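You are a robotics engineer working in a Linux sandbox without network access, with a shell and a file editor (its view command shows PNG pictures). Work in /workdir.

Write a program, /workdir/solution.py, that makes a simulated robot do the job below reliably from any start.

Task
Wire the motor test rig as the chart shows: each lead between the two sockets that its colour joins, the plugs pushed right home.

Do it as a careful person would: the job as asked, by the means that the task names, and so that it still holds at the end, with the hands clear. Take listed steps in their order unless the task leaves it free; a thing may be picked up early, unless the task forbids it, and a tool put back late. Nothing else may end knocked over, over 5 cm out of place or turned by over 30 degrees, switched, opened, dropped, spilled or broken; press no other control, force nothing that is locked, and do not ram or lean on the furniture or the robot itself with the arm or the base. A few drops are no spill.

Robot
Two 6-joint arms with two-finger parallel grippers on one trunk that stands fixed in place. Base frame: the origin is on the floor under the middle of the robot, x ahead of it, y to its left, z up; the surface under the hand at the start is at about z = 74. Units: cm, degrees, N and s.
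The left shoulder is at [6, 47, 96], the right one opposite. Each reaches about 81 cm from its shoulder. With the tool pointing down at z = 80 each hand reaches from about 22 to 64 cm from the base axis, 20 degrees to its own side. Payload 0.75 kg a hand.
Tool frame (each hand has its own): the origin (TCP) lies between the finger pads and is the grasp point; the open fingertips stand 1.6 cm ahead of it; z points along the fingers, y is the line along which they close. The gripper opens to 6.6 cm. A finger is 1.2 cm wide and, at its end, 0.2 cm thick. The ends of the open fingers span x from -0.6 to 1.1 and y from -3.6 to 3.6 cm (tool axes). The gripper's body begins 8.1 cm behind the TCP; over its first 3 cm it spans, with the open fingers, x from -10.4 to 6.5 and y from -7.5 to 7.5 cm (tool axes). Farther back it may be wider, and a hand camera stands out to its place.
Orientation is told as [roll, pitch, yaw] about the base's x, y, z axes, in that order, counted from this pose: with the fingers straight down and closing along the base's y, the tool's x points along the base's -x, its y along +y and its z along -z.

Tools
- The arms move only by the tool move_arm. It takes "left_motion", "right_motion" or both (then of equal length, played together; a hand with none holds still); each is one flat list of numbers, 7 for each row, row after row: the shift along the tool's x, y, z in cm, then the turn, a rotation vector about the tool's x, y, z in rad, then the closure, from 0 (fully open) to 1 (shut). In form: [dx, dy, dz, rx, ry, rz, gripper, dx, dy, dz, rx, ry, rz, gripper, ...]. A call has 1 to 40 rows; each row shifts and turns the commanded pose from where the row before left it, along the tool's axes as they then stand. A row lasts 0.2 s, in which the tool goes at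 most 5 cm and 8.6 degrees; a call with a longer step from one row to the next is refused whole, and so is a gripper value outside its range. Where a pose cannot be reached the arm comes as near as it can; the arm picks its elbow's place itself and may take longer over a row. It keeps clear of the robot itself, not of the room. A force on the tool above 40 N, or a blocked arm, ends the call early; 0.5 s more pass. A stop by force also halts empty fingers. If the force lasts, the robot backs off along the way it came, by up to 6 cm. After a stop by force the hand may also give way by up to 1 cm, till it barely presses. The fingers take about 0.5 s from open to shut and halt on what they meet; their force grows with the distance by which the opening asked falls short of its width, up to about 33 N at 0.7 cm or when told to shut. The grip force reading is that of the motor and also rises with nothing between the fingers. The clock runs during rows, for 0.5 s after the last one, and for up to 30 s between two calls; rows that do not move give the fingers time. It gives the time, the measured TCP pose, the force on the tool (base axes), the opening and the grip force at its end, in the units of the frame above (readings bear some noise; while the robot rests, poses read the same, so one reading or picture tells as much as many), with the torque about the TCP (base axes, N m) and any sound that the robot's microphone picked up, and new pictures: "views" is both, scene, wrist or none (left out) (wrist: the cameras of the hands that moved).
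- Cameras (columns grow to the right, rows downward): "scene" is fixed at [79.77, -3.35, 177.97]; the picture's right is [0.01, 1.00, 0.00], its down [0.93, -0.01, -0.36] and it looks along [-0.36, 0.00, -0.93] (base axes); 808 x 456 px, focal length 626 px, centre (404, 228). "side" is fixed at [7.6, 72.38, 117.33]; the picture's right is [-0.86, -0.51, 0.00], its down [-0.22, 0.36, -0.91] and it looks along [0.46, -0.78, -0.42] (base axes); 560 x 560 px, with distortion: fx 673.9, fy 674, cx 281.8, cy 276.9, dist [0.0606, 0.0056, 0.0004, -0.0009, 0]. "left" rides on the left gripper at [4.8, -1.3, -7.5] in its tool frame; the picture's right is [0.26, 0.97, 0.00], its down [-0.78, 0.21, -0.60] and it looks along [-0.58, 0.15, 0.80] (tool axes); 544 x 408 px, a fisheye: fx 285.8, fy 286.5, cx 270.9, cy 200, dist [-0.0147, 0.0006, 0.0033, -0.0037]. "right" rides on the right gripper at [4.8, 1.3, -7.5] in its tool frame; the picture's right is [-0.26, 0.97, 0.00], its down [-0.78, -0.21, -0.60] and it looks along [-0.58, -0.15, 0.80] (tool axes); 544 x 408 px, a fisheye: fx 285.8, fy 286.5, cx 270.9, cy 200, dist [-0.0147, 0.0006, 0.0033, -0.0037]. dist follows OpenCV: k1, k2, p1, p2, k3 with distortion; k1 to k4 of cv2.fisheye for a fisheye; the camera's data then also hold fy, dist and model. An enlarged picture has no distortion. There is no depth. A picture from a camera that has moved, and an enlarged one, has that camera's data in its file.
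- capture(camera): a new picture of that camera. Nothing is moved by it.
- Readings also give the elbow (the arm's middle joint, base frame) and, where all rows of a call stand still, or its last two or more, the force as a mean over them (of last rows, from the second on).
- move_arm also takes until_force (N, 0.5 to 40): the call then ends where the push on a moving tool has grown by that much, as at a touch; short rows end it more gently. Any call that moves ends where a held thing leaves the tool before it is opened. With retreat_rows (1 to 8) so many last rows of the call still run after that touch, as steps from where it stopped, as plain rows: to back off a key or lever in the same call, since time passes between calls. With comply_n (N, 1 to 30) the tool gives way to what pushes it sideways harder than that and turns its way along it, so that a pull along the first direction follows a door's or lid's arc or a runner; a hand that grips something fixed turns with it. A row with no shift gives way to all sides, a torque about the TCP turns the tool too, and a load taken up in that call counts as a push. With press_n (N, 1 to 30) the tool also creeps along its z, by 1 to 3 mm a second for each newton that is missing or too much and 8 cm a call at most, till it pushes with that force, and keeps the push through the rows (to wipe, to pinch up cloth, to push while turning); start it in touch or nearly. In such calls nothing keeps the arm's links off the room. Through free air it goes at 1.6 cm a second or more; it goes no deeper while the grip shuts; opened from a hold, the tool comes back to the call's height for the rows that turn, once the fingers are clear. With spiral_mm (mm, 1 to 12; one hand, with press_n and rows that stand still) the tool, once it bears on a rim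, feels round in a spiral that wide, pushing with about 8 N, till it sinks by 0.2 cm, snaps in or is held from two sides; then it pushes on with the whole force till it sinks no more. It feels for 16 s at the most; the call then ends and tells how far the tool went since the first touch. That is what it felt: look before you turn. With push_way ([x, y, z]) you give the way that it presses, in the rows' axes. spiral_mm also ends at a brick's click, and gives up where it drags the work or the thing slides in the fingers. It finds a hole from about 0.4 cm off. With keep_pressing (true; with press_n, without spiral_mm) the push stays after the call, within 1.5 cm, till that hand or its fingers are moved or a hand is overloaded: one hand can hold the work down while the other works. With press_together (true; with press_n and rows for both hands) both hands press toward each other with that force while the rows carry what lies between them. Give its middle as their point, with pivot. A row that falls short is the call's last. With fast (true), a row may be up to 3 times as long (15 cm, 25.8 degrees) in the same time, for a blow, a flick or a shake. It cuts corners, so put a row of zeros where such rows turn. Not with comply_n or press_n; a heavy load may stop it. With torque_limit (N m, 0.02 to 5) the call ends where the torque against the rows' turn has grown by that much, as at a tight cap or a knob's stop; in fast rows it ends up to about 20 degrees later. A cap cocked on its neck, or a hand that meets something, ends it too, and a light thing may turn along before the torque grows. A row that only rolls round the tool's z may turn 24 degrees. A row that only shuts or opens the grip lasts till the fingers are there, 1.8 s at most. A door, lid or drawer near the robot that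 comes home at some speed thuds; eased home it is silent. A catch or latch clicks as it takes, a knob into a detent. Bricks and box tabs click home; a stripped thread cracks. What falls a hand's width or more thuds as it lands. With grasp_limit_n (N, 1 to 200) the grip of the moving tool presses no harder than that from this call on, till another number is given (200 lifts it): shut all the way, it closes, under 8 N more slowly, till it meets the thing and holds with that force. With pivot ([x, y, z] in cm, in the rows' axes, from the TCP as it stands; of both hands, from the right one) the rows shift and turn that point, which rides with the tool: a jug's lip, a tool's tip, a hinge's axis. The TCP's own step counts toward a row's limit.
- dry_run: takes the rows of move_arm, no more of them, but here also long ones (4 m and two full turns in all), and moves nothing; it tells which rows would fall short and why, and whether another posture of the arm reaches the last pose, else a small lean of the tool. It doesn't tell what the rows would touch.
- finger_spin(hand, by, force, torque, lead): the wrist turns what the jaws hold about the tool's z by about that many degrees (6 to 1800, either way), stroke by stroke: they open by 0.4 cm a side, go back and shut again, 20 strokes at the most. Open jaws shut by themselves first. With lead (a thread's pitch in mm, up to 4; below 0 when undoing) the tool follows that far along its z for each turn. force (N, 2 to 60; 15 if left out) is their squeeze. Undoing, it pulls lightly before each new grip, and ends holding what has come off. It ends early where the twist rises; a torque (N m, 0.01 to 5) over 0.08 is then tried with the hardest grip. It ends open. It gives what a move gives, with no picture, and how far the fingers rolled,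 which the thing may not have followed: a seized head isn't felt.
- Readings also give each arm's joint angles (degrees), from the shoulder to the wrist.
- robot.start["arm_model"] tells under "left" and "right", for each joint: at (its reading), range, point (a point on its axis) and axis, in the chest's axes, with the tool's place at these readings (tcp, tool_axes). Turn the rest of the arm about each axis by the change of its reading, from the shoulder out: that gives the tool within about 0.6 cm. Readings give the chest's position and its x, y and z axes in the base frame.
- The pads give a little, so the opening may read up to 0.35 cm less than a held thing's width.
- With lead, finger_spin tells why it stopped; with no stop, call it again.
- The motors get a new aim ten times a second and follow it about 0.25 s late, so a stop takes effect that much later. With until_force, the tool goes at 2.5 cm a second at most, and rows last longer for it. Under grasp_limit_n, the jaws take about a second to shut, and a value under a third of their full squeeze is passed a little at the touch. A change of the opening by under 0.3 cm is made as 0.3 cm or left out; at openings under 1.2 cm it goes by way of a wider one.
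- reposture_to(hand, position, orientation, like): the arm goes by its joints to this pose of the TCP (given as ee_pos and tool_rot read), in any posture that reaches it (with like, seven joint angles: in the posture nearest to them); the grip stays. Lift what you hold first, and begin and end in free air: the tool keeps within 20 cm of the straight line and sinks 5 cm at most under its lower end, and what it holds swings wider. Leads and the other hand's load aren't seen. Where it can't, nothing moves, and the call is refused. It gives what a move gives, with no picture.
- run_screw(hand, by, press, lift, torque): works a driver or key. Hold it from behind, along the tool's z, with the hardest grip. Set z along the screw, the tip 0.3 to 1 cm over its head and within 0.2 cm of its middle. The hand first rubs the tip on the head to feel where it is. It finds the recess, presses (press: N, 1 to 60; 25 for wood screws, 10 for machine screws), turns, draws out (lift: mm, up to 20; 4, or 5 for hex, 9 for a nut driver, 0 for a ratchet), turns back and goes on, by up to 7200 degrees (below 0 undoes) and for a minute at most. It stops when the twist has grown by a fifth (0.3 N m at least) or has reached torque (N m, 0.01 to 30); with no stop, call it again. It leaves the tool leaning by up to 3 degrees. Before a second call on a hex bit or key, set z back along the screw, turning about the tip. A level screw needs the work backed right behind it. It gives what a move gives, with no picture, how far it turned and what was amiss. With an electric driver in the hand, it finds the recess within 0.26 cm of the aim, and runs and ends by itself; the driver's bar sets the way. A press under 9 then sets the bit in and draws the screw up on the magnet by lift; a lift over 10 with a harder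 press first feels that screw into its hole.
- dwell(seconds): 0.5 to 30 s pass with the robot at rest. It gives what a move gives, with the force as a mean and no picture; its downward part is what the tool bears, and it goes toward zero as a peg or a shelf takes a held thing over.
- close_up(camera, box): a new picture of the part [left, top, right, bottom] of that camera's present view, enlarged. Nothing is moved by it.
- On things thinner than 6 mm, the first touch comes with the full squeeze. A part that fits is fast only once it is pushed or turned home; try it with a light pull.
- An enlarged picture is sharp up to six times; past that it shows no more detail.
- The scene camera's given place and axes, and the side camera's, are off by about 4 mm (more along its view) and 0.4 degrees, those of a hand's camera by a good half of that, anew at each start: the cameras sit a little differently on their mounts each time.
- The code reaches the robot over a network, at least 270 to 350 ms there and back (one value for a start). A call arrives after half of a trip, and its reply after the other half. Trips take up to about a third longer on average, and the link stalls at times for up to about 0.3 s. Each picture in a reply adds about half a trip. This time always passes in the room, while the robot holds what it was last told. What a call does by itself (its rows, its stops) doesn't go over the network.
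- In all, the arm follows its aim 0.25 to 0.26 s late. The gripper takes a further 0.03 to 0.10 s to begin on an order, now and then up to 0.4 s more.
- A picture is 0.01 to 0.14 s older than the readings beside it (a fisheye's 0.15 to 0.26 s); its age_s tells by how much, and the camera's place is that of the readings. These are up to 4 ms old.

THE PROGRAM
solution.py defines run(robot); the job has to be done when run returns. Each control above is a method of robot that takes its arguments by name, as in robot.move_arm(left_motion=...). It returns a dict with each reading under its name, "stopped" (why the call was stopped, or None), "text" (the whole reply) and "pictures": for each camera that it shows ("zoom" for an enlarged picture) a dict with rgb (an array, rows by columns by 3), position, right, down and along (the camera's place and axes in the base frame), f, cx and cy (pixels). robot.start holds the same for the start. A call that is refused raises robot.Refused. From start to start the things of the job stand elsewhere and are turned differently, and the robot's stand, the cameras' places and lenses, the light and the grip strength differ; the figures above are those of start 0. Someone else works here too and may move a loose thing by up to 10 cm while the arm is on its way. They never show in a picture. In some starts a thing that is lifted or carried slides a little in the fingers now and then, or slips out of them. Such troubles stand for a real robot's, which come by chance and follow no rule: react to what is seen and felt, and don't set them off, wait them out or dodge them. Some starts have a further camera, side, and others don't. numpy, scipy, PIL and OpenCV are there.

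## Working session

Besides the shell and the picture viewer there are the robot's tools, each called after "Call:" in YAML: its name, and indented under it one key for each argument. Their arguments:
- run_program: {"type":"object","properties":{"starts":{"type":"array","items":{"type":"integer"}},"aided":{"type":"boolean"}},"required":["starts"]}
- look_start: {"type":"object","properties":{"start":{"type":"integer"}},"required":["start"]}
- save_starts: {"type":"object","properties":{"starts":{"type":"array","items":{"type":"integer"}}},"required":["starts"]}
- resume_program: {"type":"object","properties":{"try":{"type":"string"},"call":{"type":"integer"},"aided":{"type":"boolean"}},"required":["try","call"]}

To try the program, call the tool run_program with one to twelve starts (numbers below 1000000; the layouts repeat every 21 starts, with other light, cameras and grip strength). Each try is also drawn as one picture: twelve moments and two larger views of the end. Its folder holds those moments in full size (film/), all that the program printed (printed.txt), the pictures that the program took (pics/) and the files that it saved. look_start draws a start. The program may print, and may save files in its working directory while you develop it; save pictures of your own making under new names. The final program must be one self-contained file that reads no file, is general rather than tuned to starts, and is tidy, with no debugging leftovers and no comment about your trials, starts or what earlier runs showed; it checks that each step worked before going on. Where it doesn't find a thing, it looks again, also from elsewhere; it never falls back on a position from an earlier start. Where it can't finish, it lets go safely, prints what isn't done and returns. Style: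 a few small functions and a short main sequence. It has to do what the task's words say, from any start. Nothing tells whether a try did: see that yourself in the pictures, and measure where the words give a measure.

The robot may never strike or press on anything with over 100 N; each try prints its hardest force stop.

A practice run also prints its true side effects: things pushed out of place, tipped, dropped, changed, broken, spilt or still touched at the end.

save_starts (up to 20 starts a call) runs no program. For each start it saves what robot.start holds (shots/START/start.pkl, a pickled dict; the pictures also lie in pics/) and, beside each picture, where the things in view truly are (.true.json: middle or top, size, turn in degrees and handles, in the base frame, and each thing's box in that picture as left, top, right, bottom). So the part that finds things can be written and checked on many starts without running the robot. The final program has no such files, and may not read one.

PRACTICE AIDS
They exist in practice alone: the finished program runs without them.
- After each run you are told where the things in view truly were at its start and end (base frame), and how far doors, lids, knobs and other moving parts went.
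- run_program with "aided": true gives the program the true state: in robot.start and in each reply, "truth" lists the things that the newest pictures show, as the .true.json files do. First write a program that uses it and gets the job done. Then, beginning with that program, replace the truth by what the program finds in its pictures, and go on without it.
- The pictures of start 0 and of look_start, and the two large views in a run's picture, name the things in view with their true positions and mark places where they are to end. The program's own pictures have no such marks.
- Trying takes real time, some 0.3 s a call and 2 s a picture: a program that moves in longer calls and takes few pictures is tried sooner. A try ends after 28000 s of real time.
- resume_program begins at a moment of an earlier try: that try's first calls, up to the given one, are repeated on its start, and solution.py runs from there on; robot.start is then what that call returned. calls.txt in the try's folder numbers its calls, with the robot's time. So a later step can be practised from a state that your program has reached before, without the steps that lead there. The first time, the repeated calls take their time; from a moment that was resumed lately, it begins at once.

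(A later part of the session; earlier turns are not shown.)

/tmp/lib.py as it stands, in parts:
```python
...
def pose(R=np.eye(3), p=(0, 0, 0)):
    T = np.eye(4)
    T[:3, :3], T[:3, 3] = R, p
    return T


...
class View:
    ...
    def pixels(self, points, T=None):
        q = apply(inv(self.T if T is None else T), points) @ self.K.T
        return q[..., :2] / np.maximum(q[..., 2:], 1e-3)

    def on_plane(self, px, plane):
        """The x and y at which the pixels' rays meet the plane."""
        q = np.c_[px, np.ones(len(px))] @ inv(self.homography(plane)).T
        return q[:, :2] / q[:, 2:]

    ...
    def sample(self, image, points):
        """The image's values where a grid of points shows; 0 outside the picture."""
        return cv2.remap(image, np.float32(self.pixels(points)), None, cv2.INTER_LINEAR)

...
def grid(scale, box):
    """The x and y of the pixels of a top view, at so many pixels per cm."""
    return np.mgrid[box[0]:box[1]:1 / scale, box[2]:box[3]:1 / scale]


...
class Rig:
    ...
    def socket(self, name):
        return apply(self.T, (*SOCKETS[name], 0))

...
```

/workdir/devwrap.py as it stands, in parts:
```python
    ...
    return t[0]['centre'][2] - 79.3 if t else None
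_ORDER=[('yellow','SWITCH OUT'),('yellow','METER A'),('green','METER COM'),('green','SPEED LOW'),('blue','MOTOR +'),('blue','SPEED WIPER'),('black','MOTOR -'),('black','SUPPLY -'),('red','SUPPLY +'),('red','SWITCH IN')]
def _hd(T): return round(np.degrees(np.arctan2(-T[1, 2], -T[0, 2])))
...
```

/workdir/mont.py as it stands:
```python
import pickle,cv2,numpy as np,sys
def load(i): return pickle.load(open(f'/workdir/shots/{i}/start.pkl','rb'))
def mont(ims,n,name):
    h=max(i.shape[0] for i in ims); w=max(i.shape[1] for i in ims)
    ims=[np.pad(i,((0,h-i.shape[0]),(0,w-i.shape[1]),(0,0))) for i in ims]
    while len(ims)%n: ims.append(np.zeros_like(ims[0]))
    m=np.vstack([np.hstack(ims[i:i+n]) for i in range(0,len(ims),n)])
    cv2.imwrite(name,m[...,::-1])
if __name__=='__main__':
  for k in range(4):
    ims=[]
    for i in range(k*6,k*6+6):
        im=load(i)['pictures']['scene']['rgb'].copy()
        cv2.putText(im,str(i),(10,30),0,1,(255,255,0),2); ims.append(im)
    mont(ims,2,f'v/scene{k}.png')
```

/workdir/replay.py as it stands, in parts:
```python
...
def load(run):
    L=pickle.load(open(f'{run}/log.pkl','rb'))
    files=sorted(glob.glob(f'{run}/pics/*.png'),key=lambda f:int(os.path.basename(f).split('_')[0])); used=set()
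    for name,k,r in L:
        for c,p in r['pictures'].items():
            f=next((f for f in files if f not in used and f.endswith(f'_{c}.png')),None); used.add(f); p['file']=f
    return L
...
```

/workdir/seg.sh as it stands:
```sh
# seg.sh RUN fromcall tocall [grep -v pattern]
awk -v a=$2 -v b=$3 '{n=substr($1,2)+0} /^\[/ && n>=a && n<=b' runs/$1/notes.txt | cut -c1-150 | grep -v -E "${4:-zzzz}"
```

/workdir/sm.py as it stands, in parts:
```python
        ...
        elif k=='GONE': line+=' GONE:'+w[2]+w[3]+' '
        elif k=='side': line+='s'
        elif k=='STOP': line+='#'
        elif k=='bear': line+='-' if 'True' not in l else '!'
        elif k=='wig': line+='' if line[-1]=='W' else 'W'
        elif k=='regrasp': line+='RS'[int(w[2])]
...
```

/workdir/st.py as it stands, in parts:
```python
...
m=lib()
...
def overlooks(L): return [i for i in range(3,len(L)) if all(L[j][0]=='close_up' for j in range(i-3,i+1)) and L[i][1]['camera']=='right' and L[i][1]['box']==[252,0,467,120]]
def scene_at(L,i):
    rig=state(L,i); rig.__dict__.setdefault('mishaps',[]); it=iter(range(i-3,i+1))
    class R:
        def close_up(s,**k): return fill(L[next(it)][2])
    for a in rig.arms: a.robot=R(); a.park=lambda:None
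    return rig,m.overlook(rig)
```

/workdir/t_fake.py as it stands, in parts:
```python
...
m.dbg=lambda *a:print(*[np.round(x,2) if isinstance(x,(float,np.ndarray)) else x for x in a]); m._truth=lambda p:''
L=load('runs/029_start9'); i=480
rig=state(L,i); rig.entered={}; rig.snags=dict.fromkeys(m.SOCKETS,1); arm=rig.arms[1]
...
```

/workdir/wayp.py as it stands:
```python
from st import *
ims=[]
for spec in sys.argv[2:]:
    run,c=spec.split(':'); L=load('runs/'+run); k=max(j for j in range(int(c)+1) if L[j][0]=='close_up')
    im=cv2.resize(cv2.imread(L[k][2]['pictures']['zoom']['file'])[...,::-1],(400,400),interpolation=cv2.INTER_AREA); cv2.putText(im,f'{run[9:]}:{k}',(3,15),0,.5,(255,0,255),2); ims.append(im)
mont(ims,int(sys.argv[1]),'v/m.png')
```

```bash
cd /workdir; python3 - <<'E'
s=open('sm.py').read()
s=s.replace("        elif k=='side': line+='s'","        elif k=='side': line+='s'\n        elif k=='wrung': line+='w'\n        elif k=='dragged': line+='~'\n        elif k=='gap': line+='('+l.split(', ')[-1][2:4].replace('.','')+'|'+w[-4]+')' if 'T[' in l else '('+w[-2]+')'")
s=s.replace("'('+l.split(', ')[-1][2:4].replace('.','')+'|'+w[-4]+')' if 'T[' in l else '('+w[-2]+')'","'('+w[-2]+')' if 'T[' in l else '('+w[-2]+')'")
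open('sm.py','w').write(s)
E
python3 sm.py $(ls runs | grep ^032) | cut -c1-250
```

```text
032_start1
   94 ok  MOTOR +      i35Rt.v--(79.8)R-!(79.3)
   155 ok  SPEED WIPER  i107Rd#.v--(79.9)R-!(79.3)
   258 ok  METER A      i168Ll i191Rt.v--(79.8)R-!(79.3)
  ...  i271Ld.~v--(79.7)R---!(79.5)R------www(79.5)R------www(79.4)R-- PULL <398 the plug stops short o>
032_start15
   79 ok  MOTOR +      i35Rt.v--(79.3)
   182 ok  SPEED WIPER  i92Rt<116 the plug lies askew in> i135Rd.v--(79.8)R-!(79.3)
   302 ok  MOTOR -      i195Ll i218Rt.~x.v--(79.9)R-!(79.3)
032_start16
   93 ok  MOTOR +      i35Rt.v--(79.9)R--!(79.3)
   154 ok  SPEED WIPER  i106Rd.v--(79.9)R-!(79.3)
   264 ok  MOTOR -      i167Ll i190Rt.v--(80.2)R--(79.7)R--!www(79.3)
   329 ok  METER COM    i277Rt.v--(79.9)R--!(79.3)
   408 ok  SPEED LOW    i342Lt.v--(79.5)R!(79.3)
032_start18
   78 ok  MOTOR +      i35Rt.v--(79.3)
   130 ok  SPEED WIPER  i91Rd.v-!(79.3)
   382 ok  SPEED HIGH   i143Ll i165Rt.~v<218 the plug toppled in th> i232Rt.~v<282 the plug toppled in th> i307Rd.~x.x--.v--(79.3)
032_start20
   103 ok  MOTOR +      i35Rl i56Rt.v-!(79.3)
   213 ok  SPEED WIPER  i116Rt<138 the plug lies askew in> i156Rt.v--(79.7)R-!(79.3)
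  ...  i226Ll i254Rt?~v<305 the plug toppled in th> i327Rt#.~v<378 the plug toppled in th>
032_start22
   84 ok  MOTOR +      i35Rt.v-!(79.3)
   143 ok  SPEED WIPER  i97Rd.v--(79.8)R-!(79.3)
  ...  i156Ll i180Rt.v--(79.7)R--!(79.5)R------www(79.6)R----www(79.5)R--- PULL <292 the plug stops short o> i315Ld.v--(79.8)R----(79.6)R------www(79.5)R------www(79.5)R--- PULL <429 the plug stops short o>
032_start27
   99 ok  MOTOR +      i35Rt.v--(79.7)R-!(79.3)
   151 ok  SPEED WIPER  i112Rd.v-!(79.3)
   266 ok  MOTOR -      i164Ll i188Rt.~x.v-!(79.3)
  ...  i279Lt.v--(79.7)R----(79.7)R-----#w#w#w(79.9)R-----w#w#w(79.6)R-- PULL <408 the plug stops short o>
032_start36
   83 ok  MOTOR +      i35Rt.v--(79.3)
   145 ok  SPEED WIPER  i96Rt.v!(79.4)
   242 ok  MOTOR -      i158Ll i183Rt.v!(79.4)R----(79.3)
   306 ok  METER COM    i255Lt.v--(79.4)
   379 ok  SPEED LOW    i319Rt.v--(79.9)R--!(79.2)
   446 ok  SUPPLY -     i392Rd.v--(79.6)R-!(79.3)
032_start37
   93 ok  MOTOR +      i35Rt.v--(79.9)R--!(79.2)
   149 ok  SPEED WIPER  i106Rt.v-!(79.3)
   218 ok  METER COM    i162Rt.v--(79.8)R-!(79.2)
   297 ok  SPEED LOW    i231Lt.v--(79.7)R--!(79.3)
032_start4
   80 ok  MOTOR +      i35Rt.v!(79.3)
   150 ok  SPEED WIPER  i93Rt.v--(79.8)R-!(79.3)
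   321 ok  MOTOR -      i163Ll i184Rt.~v<237 the plug toppled in th> i258Rd.~x.v--(79.3)
032_start41
   115 ok  MOTOR +      i35Rl i56Rt.v--(79.8)R--!(79.3)
   183 ok  SPEED WIPER  i128Rl i149Rd.v-!(79.3)
   397 ok  SPEED HIGH   i196Ld.~x.v--.v--<271 the plug toppled in th># i286Ld#<306 the force on the tool > i328Rd.~x.v--(79.9)R-!(79.3)
032_start6
   80 ok  MOTOR +      i35Rt.v-!(79.3)
   137 ok  SPEED WIPER  i93Rd.v--(79.8)R-!(79.3)
  ...  i150Ll i174Rt.~x.v-!(79.3)R----(79.3)R----#www(79.3)R---#-ww#w(79.3)R------- PULL <322 the plug stops short o>
```

```bash
cd /workdir && for r in 1 22 27 6; do echo == $r; grep -E "TARGET|gap|wrung|PULLED" runs/032_start$r/notes.txt | tail -n +4 | cut -c1-140 | tail -22; done
```

```text
== 1
[155] gap SPEED_WIPER blue 0.58 0.38 [ 44.85 -11.11  78.3 ] [-0.04  0.04 -0.09] [-0.06 -0.02  0.  ] -0.11 T[44.6, -11.6, 79.3]/0
[162] TARGET METER A (np.float64(0.2828427124746186), array([-0.2, -0.2,  0. ]), 1.6, 'blue')
[247] gap METER_A yellow 0.7 0.62 [54.24 -9.34 78.33] [-0.06  0.    0.48] [1.12 0.12 0.  ] 0.46 T[54.0, -10.0, 79.8]/0
[258] gap METER_A yellow 0.6 0.34 [54.24 -9.34 78.33] [-0.13  0.08  0.  ] [-0.04 -0.01  0.  ] -0.03 T[54.0, -10.0, 79.3]/1
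[265] TARGET METER V (np.float64(0.4472135954999579), array([0.2, 0.4, 0. ]), 1.1, 'blue')
[320] gap METER_V yellow 0.61 0.41 [54.4  -5.58 78.21] [-0.03 -0.01  0.43] [ 1.02 -0.08  0.  ] 0.43 T[54.0, -6.2, 79.7]/0
[334] gap METER_V yellow 0.66 0.28 [54.4  -5.58 78.21] [-0.04  0.06  0.24] [ 0.42 -0.03  0.  ] 0.22 T[54.0, -6.2, 79.5]/1
[346]   wrung -10 10 [54.3  -5.31 76.13] [ 4.7 -9.  15.7] 0 T[53.9, -6.0, 79.4]/5
[348]   wrung -10 10 [54.32 -5.33 75.92] [ 0.2 -2.5 21.6] 0 T[53.9, -6.1, 79.3]/4
[350]   wrung -10 10 [54.3  -5.22 75.85] [ 3.2 -5.5 21. ] 0 T[53.9, -6.1, 79.4]/4
[364] gap METER_V yellow 0.67 0.34 [54.4  -5.58 78.21] [-0.05  0.08  0.22] [ 0.34 -0.03  0.  ] 0.2 T[54.0, -6.2, 79.5]/1
[377]   wrung -10 10 [54.4  -5.5  76.74] [-1.4 -1.7 17.9] 0 T[54.0, -6.1, 79.3]/3
[379]   wrung -10 10 [54.33 -5.38 76.42] [ 0.6 -2.3 20.5] 0 T[53.9, -6.1, 79.3]/2
[381]   wrung -10 10 [54.31 -5.3  76.22] [ 1.4 -4.  20.3] 0 T[53.9, -6.1, 79.3]/3
[394] gap METER_V yellow 0.66 0.34 [54.4  -5.58 78.21] [-0.05  0.1   0.2 ] [ 0.24 -0.04  0.  ] 0.18 T[54.0, -6.2, 79.4]/1
[398] PULLED -3.13 1.06 T[55.7, -6.3, 83.5]/5
== 22
[237] gap METER_A yellow 0.64 0.19 [54.18 -9.38 78.29] [-0.06  0.05  0.19] [-0.08 -0.32  0.  ] 0.18 T[54.0, -10.0, 79.5]/1
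[250]   wrung -5 5 [54.26 -9.46 76.66] [-8.  -9.3 22.2] 0 T[54.0, -10.0, 79.3]/0
[252]   wrung -5 5 [54.23 -9.52 76.63] [-2.7 -5.1 24.3] 0 T[54.0, -10.0, 79.4]/1
[254]   wrung -5 5 [54.16 -9.57 76.61] [ 4.  -1.1 21.4] 0 T[53.9, -10.1, 79.5]/2
[262] gap METER_A yellow 0.6 0.25 [54.18 -9.38 78.29] [-0.06  0.05  0.27] [0.73 0.08 0.  ] 0.26 T[54.0, -10.0, 79.6]/1
[273]   wrung -5 5 [54.13 -9.47 75.99] [-0.6 -2.8 19.5] 0 T[54.0, -10.0, 79.4]/0
[275]   wrung -5 5 [54.07 -9.46 75.68] [ 1.4 -3.7 20.9] 0 T[54.0, -10.0, 79.5]/1
[277]   wrung -5 5 [54.08 -9.48 75.69] [ 1.3 -2.8 22.6] 0 T[54.0, -10.0, 79.5]/1
[287] gap METER_A yellow 0.62 0.17 [54.18 -9.38 78.29] [-0.07  0.08  0.19] [0.47 0.01 0.  ] 0.17 T[54.0, -10.0, 79.5]/1
[292] PULLED -3.8 1.02 T[54.0, -14.2, 79.3]/0
[309] TARGET SPEED LOW (np.float64(0.19999999999999973), array([ 0. , -0.2,  0. ]), 1.1, 'blue')
[350] gap SPEED_LOW yellow 0.67 0.22 [45.17 -7.19 78.11] [-0.18  0.01  0.57] [ 1.45 -0.25  0.  ] 0.54 T[44.6, -7.6, 79.8]/1
[365] gap SPEED_LOW yellow 0.69 0.21 [45.17 -7.19 78.11] [-0.16  0.03  0.32] [ 0.68 -0.13  0.  ] 0.28 T[44.6, -7.5, 79.6]/1
[378]   wrung -15 20 [45.2  -7.27 76.63] [ 2.9 -8.8 22.4] 0 T[44.6, -7.6, 79.4]/1
[380]   wrung -15 20 [45.28 -7.28 76.52] [ 0.5 -3.2 21.1] 0 T[44.6, -7.6, 79.4]/2
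[382]   wrung -15 20 [45.28 -7.27 76.47] [ 0.3 -1.4 25.2] 0 T[44.6, -7.6, 79.4]/2
[395] gap SPEED_LOW yellow 0.67 0.2 [45.17 -7.19 78.11] [-0.26  0.04  0.3 ] [0.68 0.36 0.  ] 0.25 T[44.6, -7.6, 79.5]/0
[410]   wrung -20 15 [44.99 -7.2  76.37] [  6.4 -11.7  21.3] 1 T[44.5, -7.6, 79.3]/1
[412]   wrung -20 15 [45.19 -7.26 76.29] [ 0.5 -0.8 23.3] 1 T[44.7, -7.7, 79.4]/3
[414]   wrung -20 15 [45.19 -7.26 76.09] [ 2.5 -4.2 20.6] 1 T[44.7, -7.6, 79.4]/3
[424] gap SPEED_LOW yellow 0.67 0.31 [45.17 -7.19 78.11] [-0.15  0.01  0.24] [ 0.52 -0.07  0.  ] 0.21 T[44.6, -7.6, 79.5]/1
[429] PULLED -4.5 0.0 T[44.1, -9.3, 82.8]/5
== 27
[158] TARGET MOTOR - (np.float64(1.4142135623730951), array([1., 1., 0.]), 0.15, 'blue')
[266] gap MOTOR_- yellow 0.63 0.27 [ 53.47 -18.36  78.06] [-0.02 -0.04  0.1 ] [-0.03 -0.03  0.  ] 0.09 T[54.0, -17.8, 79.3]/0
[330] gap METER_COM green 0.67 0.62 [53.42 -2.35 78.32] [ 0.06 -0.15  0.47] [ 1.07 -0.11  0.  ] 0.5 T[54.0, -2.4, 79.7]/0
[345] gap METER_COM green 0.63 0.58 [53.42 -2.35 78.32] [ 0.06 -0.14  0.46] [ 1.02 -0.08  0.  ] 0.49 T[54.0, -2.4, 79.7]/0
[358]   wrung -10 20 [53.71 -1.22 75.95] [-6.5  4.5  1.8] 0 T[54.0, -2.4, 79.7]/0
[360]   wrung -10 20 [53.66 -1.13 75.9 ] [-0.9 -3.1 18.1] 0 T[54.0, -2.4, 79.7]/0
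[362]   wrung -10 20 [53.69 -1.14 75.89] [ 19.  -14.3  21.1] 0 T[54.0, -2.4, 79.7]/0
[376] gap METER_COM green 0.62 0.67 [53.42 -2.35 78.32] [-0.06  0.1   0.53] [ 0.75 -0.02  0.  ] 0.5 T[53.9, -2.4, 79.9]/1
[388]   wrung -10 20 [53.33 -1.8  75.92] [-2.4  1.9 21.6] 0 T[54.0, -2.4, 79.6]/1
[390]   wrung -10 20 [53.73 -1.27 76.02] [-8.2  5.9  1.6] 0 T[54.0, -2.4, 79.6]/1
[392]   wrung -10 20 [53.66 -1.25 75.95] [-5.4  2.  19.1] 0 T[54.0, -2.4, 79.6]/1
[404] gap METER_COM green 0.64 0.54 [53.42 -2.35 78.32] [ 0.01 -0.13  0.32] [ 0.64 -0.05  0.  ] 0.34 T[54.0, -2.4, 79.6]/1
[408] PULLED -2.88 1.03 T[55.1, -3.0, 83.5]/5
== 6
[144] TARGET MOTOR - (np.float64(1.6970562748477143), array([1.2, 1.2, 0. ]), 0.15, 'blue')
[253] gap MOTOR_- yellow 0.67 0.29 [ 53.47 -18.46  78.06] [-0.06  0.01  0.18] [-0.04 -0.03  0.  ] 0.17 T[54.0, -17.8, 79.3]/1
[265] gap MOTOR_- yellow 0.63 0.32 [ 53.47 -18.46  78.06] [-0.08 -0.01  0.14] [-0.01 -0.02  0.  ] 0.13 T[54.0, -17.8, 79.3]/1
[276]   wrung -25 5 [ 53.24 -19.62  75.64] [-0.4 -0.9  2. ] 0 T[54.0, -17.8, 79.3]/1
[278]   wrung -25 5 [ 53.38 -19.66  75.59] [ 2.8  0.2 20. ] 0 T[54.0, -17.8, 79.3]/1
[280]   wrung -25 5 [ 53.48 -19.64  75.58] [ 3.4 -0.4 20.5] 0 T[54.0, -17.8, 79.3]/1
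[288] gap MOTOR_- yellow 0.66 0.35 [ 53.47 -18.46  78.06] [-0.04 -0.    0.18] [ 0.04 -0.01  0.  ] 0.17 T[54.0, -17.8, 79.3]/1
[298]   wrung -25 5 [ 53.59 -19.58  75.55] [ 4.   0.3 23.4] 0 T[54.0, -17.8, 79.3]/1
[300]   wrung -25 5 [ 53.62 -19.66  75.57] [ 1.2 -2.2 24. ] 0 T[54.0, -17.8, 79.3]/1
[302]   wrung -25 5 [ 53.46 -19.8   75.63] [ 2.1 -1.3  4.2] 0 T[54.0, -17.8, 79.3]/1
[313] gap MOTOR_- yellow 0.67 0.37 [ 53.47 -18.46  78.06] [0.   0.05 0.18] [0.06 0.01 0.  ] 0.19 T[54.0, -17.8, 79.3]/1
[322] PULLED -1.41 1.1 T[55.4, -18.2, 81.9]/12
```

```bash
cd /workdir && grep -E "way" runs/032_start{1,22,27}/notes.txt | cut -c1-60; python3 wayp.py 4 032_start1:300 032_start1:320 032_start22:209 032_start22:222 032_start22:335 032_start22:350 032_start27:310 032_start27:330
```

```text
runs/032_start1/notes.txt:[62] way 0.82 [ 0.99 -0.74  0.  ] 
runs/032_start1/notes.txt:[128] way 0.86 [0.32 0.65 0.  ] [ 
runs/032_start1/notes.txt:[225] way 0.75 [-0.26 -0.44  0.  ]
runs/032_start1/notes.txt:[289] way 0.37 [-0.62  0.23  0.  ]
runs/032_start22/notes.txt:[64] way 0.85 [ 1.02 -0.4   0.  ]
runs/032_start22/notes.txt:[115] way 0.83 [-0.2  0.5  0. ] [
runs/032_start22/notes.txt:[207] way 0.34 [-0.22 -0.48  0.  
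runs/032_start22/notes.txt:[334] way 0.62 [-0.54 -0.55  0.  
runs/032_start27/notes.txt:[63] way 0.9 [ 0.83 -0.43  0.  ] 
runs/032_start27/notes.txt:[132] way 0.89 [-0.35  0.82  0.  
runs/032_start27/notes.txt:[222] way 0.74 [0.16 0.65 0.  ] [
runs/032_start27/notes.txt:[246] way 0.72 [0.25 0.72 0.  ] [
runs/032_start27/notes.txt:[308] way 0.82 [-0.46 -0.78  0.  
```

View /workdir/v/m.png

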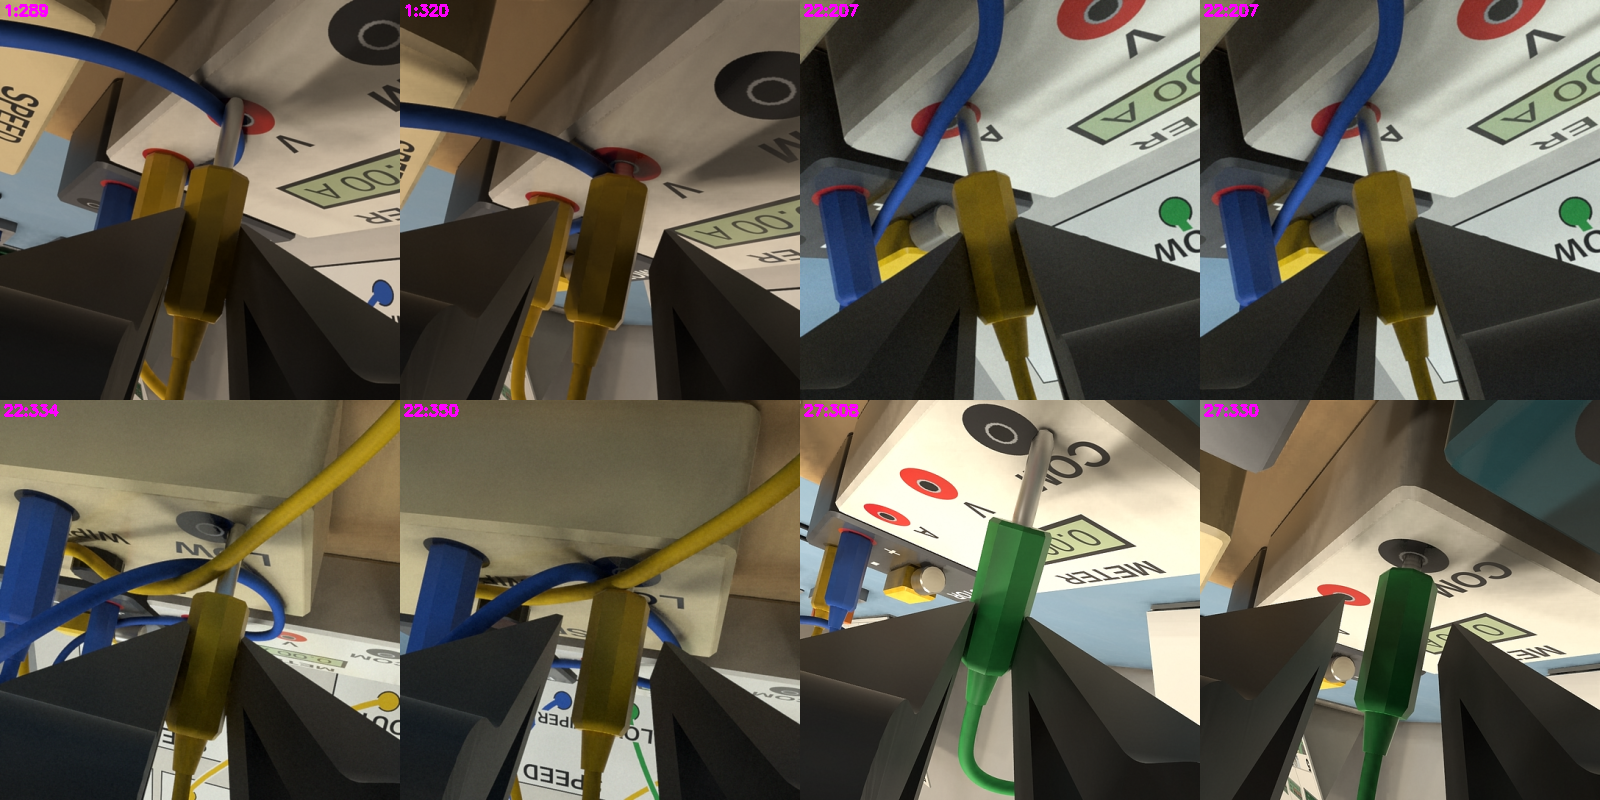

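```bash
cd /workdir && sh seg.sh 032_start27 296 408 settle | cut -c1-135; python3 - <<'E'
from st import *
L=load('runs/032_start27')
for i in range(330,346):
    r=L[i][2]
    if 'left_ee_pos' in r: print(i,L[i][0],r['left_ee_pos'],r['left_tool_rot'],r['left_wrist_force'],r['left_gripper_width'],r['left_grip_force'],r['left_joint angles'])
E
```

```text
[296] turned 1.12 [ 0.32  0.09 -0.13] [ 1.07 -0.05  2.97] T[44.3, 24.8, 75.1]/105
[297] regrip 1.03 T[44.0, 24.5, 74.6]/90
[300] held 0.82 1.03 [0.09 0.01 0.64] [-1.53 -3.41  0.46] T[43.5, 24.7, 78.3]/91
[300] seat METER COM 1.18 -70.0
[302] held 0.71 1.02 [ 0.6  -0.05  0.79] [-2.8   6.84  1.03] T[53.9, -2.4, 88.1]/31
[308] held 0.71 1.03 [ 0.82 -0.05  0.52] [-2.04 18.86  0.26] T[55.0, -2.5, 80.7]/22
[308] way 0.82 [-0.46 -0.78  0.  ] [ 0.17 -0.05 -0.17] T[55.0, -2.5, 80.7]/22
[320] spiral [-0.07  0.28 -0.96] [-1.3  1.1  0.1] T[54.0, -2.5, 79.9]/2
[321]   bear 14 [53.48 -2.39 77.3 ] [-3.7  3.7 14.2] False T[54.1, -2.5, 79.9]/3
[322]   bear 20 [53.52 -2.4  77.23] [ 0.7  0.4 16.6] False T[54.1, -2.5, 79.8]/3
[330] gap METER_COM green 0.67 0.62 [53.42 -2.35 78.32] [ 0.06 -0.15  0.47] [ 1.07 -0.11  0.  ] 0.5 T[54.0, -2.4, 79.7]/0
[331] regrasp 0 1.04 [ 0.03 -0.02 -1.1 ] T[54.0, -2.4, 79.8]/1
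[332]   bear 14 [53.49 -2.34 77.25] [ 0.8 -1.3  4.7] False T[54.0, -2.4, 79.8]/1
[333]   bear 21 [53.5  -2.26 77.17] [ 3.3 -2.3 15.2] False T[54.0, -2.3, 79.8]/2
[334]   bear 26 [53.47 -2.2  77.07] [-0.4  0.7 22.5] False T[54.0, -2.3, 79.7]/2
[335]   bear 29 [53.41 -2.07 76.7 ] [ 6.2 -4.4 22.3] False T[53.9, -2.3, 79.7]/3
[345] gap METER_COM green 0.63 0.58 [53.42 -2.35 78.32] [ 0.06 -0.14  0.46] [ 1.02 -0.08  0.  ] 0.49 T[54.0, -2.4, 79.7]/0
[346] regrasp 0 1.03 [-0.    0.03 -1.09] T[54.0, -2.4, 79.8]/0
[347]   bear 14 [53.45 -2.31 77.25] [-4.   2.1  4.6] False T[54.0, -2.4, 79.8]/0
[348]   bear 21 [53.44 -2.19 77.13] [ 7.9 -5.1 15.5] False T[54.0, -2.3, 79.7]/2
[349]   bear 26 [53.46 -2.14 77.1 ] [-1.5  1.2 23.5] False T[54.0, -2.3, 79.7]/2
[350]   bear 29 [53.4  -2.1  76.84] [ 3.9 -2.8 23.6] False T[54.0, -2.3, 79.7]/2
[351]   bear 31 [53.27 -1.77 75.93] [-1.7  1.6 27.4] False T[54.0, -2.3, 79.7]/2
[358] STOP stopped in row 8 (left hand): the held thing left the tool; the commanded pose is now the 
[358]   wrung -10 20 [53.71 -1.22 75.95] [-6.5  4.5  1.8] 0 T[54.0, -2.4, 79.7]/0
[360] STOP the arm fell short
[360]   wrung -10 20 [53.66 -1.13 75.9 ] [-0.9 -3.1 18.1] 0 T[54.0, -2.4, 79.7]/0
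[362] STOP the arm fell short
[362]   wrung -10 20 [53.69 -1.14 75.89] [ 19.  -14.3  21.1] 0 T[54.0, -2.4, 79.7]/0
[376] gap METER_COM green 0.62 0.67 [53.42 -2.35 78.32] [-0.06  0.1   0.53] [ 0.75 -0.02  0.  ] 0.5 T[53.9, -2.4, 79.9]/1
[377] regrasp 0 1.04 [ 0.06 -0.03 -0.72] T[54.0, -2.4, 79.9]/0
[378]   bear 14 [53.49 -2.33 77.6 ] [-1.   0.1  3.6] False T[54.0, -2.4, 79.9]/1
[379]   bear 21 [53.51 -2.27 77.4 ] [ 3.1 -3.4 16.5] False T[54.0, -2.3, 79.7]/2
[380]   bear 26 [53.48 -2.23 77.33] [-0.4 -1.5 22.4] False T[54.0, -2.3, 79.7]/3
[381]   bear 29 [53.51 -2.2  77.23] [ 6.8 -5.  24.8] False T[53.9, -2.3, 79.7]/3
[382]   bear 31 [53.3  -1.75 76.  ] [-3.   1.9 23.9] False T[54.0, -2.3, 79.7]/3
[388]   wrung -10 20 [53.33 -1.8  75.92] [-2.4  1.9 21.6] 0 T[54.0, -2.4, 79.6]/1
[390] STOP stopped in row 8 (left hand): the held thing left the tool; the commanded pose is now the 
[390]   wrung -10 20 [53.73 -1.27 76.02] [-8.2  5.9  1.6] 0 T[54.0, -2.4, 79.6]/1
[392] STOP the arm fell short
[392]   wrung -10 20 [53.66 -1.25 75.95] [-5.4  2.  19.1] 0 T[54.0, -2.4, 79.6]/1
[404] gap METER_COM green 0.64 0.54 [53.42 -2.35 78.32] [ 0.01 -0.13  0.32] [ 0.64 -0.05  0.  ] 0.34 T[54.0, -2.4, 79.6]/1
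[405] regrasp 0 1.04 [-0.02  0.05 -1.  ] T[54.0, -2.4, 79.6]/1
[406]   bear -10 [53.53 -2.4  77.75] [ 2.2 -2.2 -8.3] False T[54.0, -2.5, 80.0]/1
[407]   bear -16 [54.57 -3.23 81.06] [ 0.9 -1.6 -3.9] False T[54.9, -3.0, 83.3]/6
[408] PULLED -2.88 1.03 T[55.1, -3.0, 83.5]/5
[408] SETBACK the plug stops short of home
331 move_arm [53.36, -1.61, 80.94] [-3.8, -48.3, -64.9] [2.5, -1.4, 0.0] 1.04 31.7 [39.3, 55.2, 0.0, 62.6, 53.0, 28.5, -67.6]
332 move_arm [53.39, -1.58, 80.97] [-3.6, -48.4, -64.9] [0.8, -1.3, 4.7] 1.04 32.3 [39.3, 55.1, 0.0, 62.7, 53.1, 28.3, -67.7]
333 move_arm [53.4, -1.5, 80.89] [-3.7, -48.4, -65.0] [3.3, -2.3, 15.2] 1.03 32.1 [39.2, 55.2, 0.0, 62.9, 53.6, 28.3, -68.3]
334 move_arm [53.39, -1.44, 80.79] [-4.1, -48.3, -64.4] [-0.4, 0.7, 22.5] 1.03 31.4 [39.2, 55.2, 0.0, 62.9, 53.6, 28.3, -68.0]
335 move_arm [53.34, -1.31, 80.42] [-4.2, -48.2, -64.4] [6.2, -4.4, 22.3] 1.06 31.8 [39.1, 55.5, 0.0, 63.2, 54.2, 28.3, -68.7]
336 move_arm [53.31, -1.23, 80.21] [-4.3, -47.7, -64.4] [-0.1, 1.0, 8.9] 1.02 32.1 [39.1, 55.6, 0.0, 63.0, 53.2, 28.5, -67.7]
337 move_arm [53.31, -1.27, 80.22] [-4.0, -47.7, -64.7] [1.6, 0.2, 3.6] 1.02 32.3 [39.1, 55.7, 0.0, 63.0, 53.1, 28.4, -67.9]
338 move_arm [52.99, -1.61, 80.22] [-4.2, -47.9, -64.8] [-3.8, 2.1, 2.4] 2.22 0.0 [39.5, 55.7, 0.0, 63.0, 53.6, 28.4, -68.2]
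339 move_arm [52.89, -1.58, 79.99] [-4.1, -48.5, -64.8] [6.1, -5.0, -2.2] 2.22 0.1 [39.5, 55.7, 0.0, 63.9, 56.2, 27.6, -70.8]
340 move_arm [53.22, -1.27, 80.02] [-4.6, -48.5, -64.1] [3.8, -3.3, -3.5] 2.22 0.3 [39.0, 55.7, 0.0, 64.0, 56.5, 27.7, -71.0]
341 move_arm [53.19, -1.24, 80.08] [-4.9, -48.1, -63.7] [0.6, -0.8, -5.3] 2.22 0.1 [39.0, 55.6, 0.0, 63.6, 55.2, 28.2, -69.4]
342 move_arm [53.37, -1.39, 80.5] [-5.1, -48.0, -63.6] [0.6, 0.4, -4.7] 2.22 0.1 [39.0, 55.6, 0.0, 62.7, 53.7, 28.8, -67.6]
343 move_arm [53.39, -1.36, 80.57] [-5.1, -47.9, -63.4] [0.9, -1.4, -6.3] 2.22 0.1 [39.0, 55.5, 0.0, 62.6, 53.1, 28.8, -67.0]
344 move_arm [53.39, -1.47, 80.71] [-5.1, -47.9, -63.4] [1.6, -0.8, -4.9] 2.22 0.0 [39.1, 55.5, 0.0, 62.4, 52.7, 28.9, -66.4]
```

```bash
cd /workdir && cat > t_push.py <<'E'
import re,glob,sys,numpy as np
rows=[]
for f in sorted(glob.glob('runs/029_*/notes.txt')+glob.glob('runs/03[012]_*/notes.txt')):
    seq=None
    for l in open(f):
        w=l.replace('[',' ').replace(']',' ').replace(',',' ').split()
        if len(w)<2: continue
        if w[1]=='gap': name=w[2]
        if w[1]=='regrasp': seq=dict(f=f[5:-10],c=w[0],name=name,z0=float(w[-2]),steps=[]); rows.append(seq)
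        elif w[1]=='bear' and seq is not None and float(w[2])>0: seq['steps'].append((float(w[2]),float(w[5]),float(w[8]),w[9]=='True',float(w[-2]),int(w[-1][1:])))
        elif w[1] in('gap','PULLED','wrung'): seq=None
ok=[r for r in rows if r['steps'] and r['z0']>=79.7]
print(len(ok))
from collections import Counter
print(Counter((len(r['steps']),r['steps'][-1][3]) for r in ok))
for r in ok:
    s=r['steps']
    if len(s)>=4: print(r['f'],r['c'],r['name'],r['z0'],' '.join(f"{a[2]:.0f}N/{a[1]-s[0][1]:.1f}/{a[4]}{'!'*a[3]}" for a in s))
E
python3 t_push.py
```

```text
168
Counter({(2, True): 93, (3, True): 54, (4, True): 7, (4, False): 6, (2, False): 4, (3, False): 2, (5, False): 2})
029_start13 453 MOTOR_- 79.7 5N/0.0/79.8 13N/-0.1/79.7 19N/-0.4/79.4 22N/-0.8/79.4
029_start17 854 SUPPLY_- 79.8 11N/0.0/79.7 17N/-0.1/79.7 24N/-0.1/79.6 24N/-0.8/79.3!
029_start2 400 MOTOR_- 79.9 5N/0.0/79.8 15N/-0.1/79.7 20N/-0.6/79.7 0N/-1.8/79.8
029_start2 586 METER_COM 79.9 12N/0.0/79.8 20N/-0.1/79.7 17N/-0.3/79.4 29N/-0.5/79.3!
029_start7 481 SUPPLY_- 79.8 8N/0.0/79.9 17N/-0.1/79.6 22N/-0.3/79.5 18N/-1.5/79.3!
029_start8 536 METER_COM 80.0 2N/0.0/79.9 14N/-0.2/79.8 23N/-0.2/79.7 26N/-0.3/79.7
031_start26 189 METER_A 80.0 11N/0.0/79.9 17N/-0.1/79.8 23N/-0.2/79.7 28N/-0.3/79.7
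031_start37 423 MOTOR_- 79.8 11N/0.0/79.8 16N/-0.1/79.7 19N/-0.4/79.4 26N/-0.6/79.4!
031_start37 543 MOTOR_- 79.9 2N/0.0/79.9 16N/-0.3/79.7 20N/-0.5/79.4 24N/-0.7/79.4!
031_start37 643 MOTOR_- 79.8 3N/0.0/79.8 13N/-0.2/79.7 22N/-0.5/79.4 28N/-0.6/79.4!
032_start1 321 METER_V 79.7 4N/0.0/79.8 15N/-0.3/79.5 22N/-0.4/79.4 29N/-0.6/79.4!
032_start22 351 SPEED_LOW 79.8 12N/0.0/79.8 18N/-0.1/79.7 22N/-0.2/79.5 28N/-0.3/79.5
032_start27 331 METER_COM 79.8 5N/0.0/79.8 15N/-0.1/79.8 22N/-0.2/79.7 22N/-0.5/79.7
032_start27 346 METER_COM 79.8 5N/0.0/79.8 16N/-0.1/79.7 24N/-0.2/79.7 24N/-0.4/79.7 27N/-1.3/79.7
032_start27 377 METER_COM 79.9 4N/0.0/79.9 16N/-0.2/79.7 22N/-0.3/79.7 25N/-0.4/79.7 24N/-1.6/79.7
```

```bash
cd /workdir && cat > t_cord.py <<'E'
from st import *
import re
cases=[('031_start26',700,'SWITCH IN'),('031_start26',800,'SWITCH IN'),('031_start41',578,'SPEED LOW'),('029_start12',783,'SWITCH IN'),('029_start9',436,'METER COM'),('029_start2',772,'SUPPLY +'),('029_start15',332,'MOTOR -'),('031_start36',327,'MOTOR -')]
ims=[]
for run,c,name in cases:
    L=load('runs/'+run); i=max(j for j in overlooks(L) if j<c)
    rig,scene=scene_at(L,i); s=rig.socket(name)
    for arm in rig.arms:
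        v=max((v for v in scene.views if v.arm is arm),key=lambda v:-np.abs(v.pixels([s])[0]-np.array(v.rgb.shape[1::-1])/2).max())
        x,y=m.grid(25,(-7,7,-7,7)); P=s+np.dstack([-x,-y,0*x])
        im=v.sample(v.rgb,P).copy()
        for z in (0,1,2,3):
            q=(s-np.r_[v.on_plane(v.pixels([s+z*m.UP]),m.pose(p=(0,0,s[2])))[0],s[2]])[:2]*25+175
            cv2.circle(im,(int(q[1]),int(q[0])),2,(255,0,255),-1)
        cv2.putText(im,f'{run} {name}',(3,15),0,.5,(255,0,255),1); ims.append(im)
mont(ims,4,'v/m.png')
E
python3 t_cord.py
```

```text
(no output)
```

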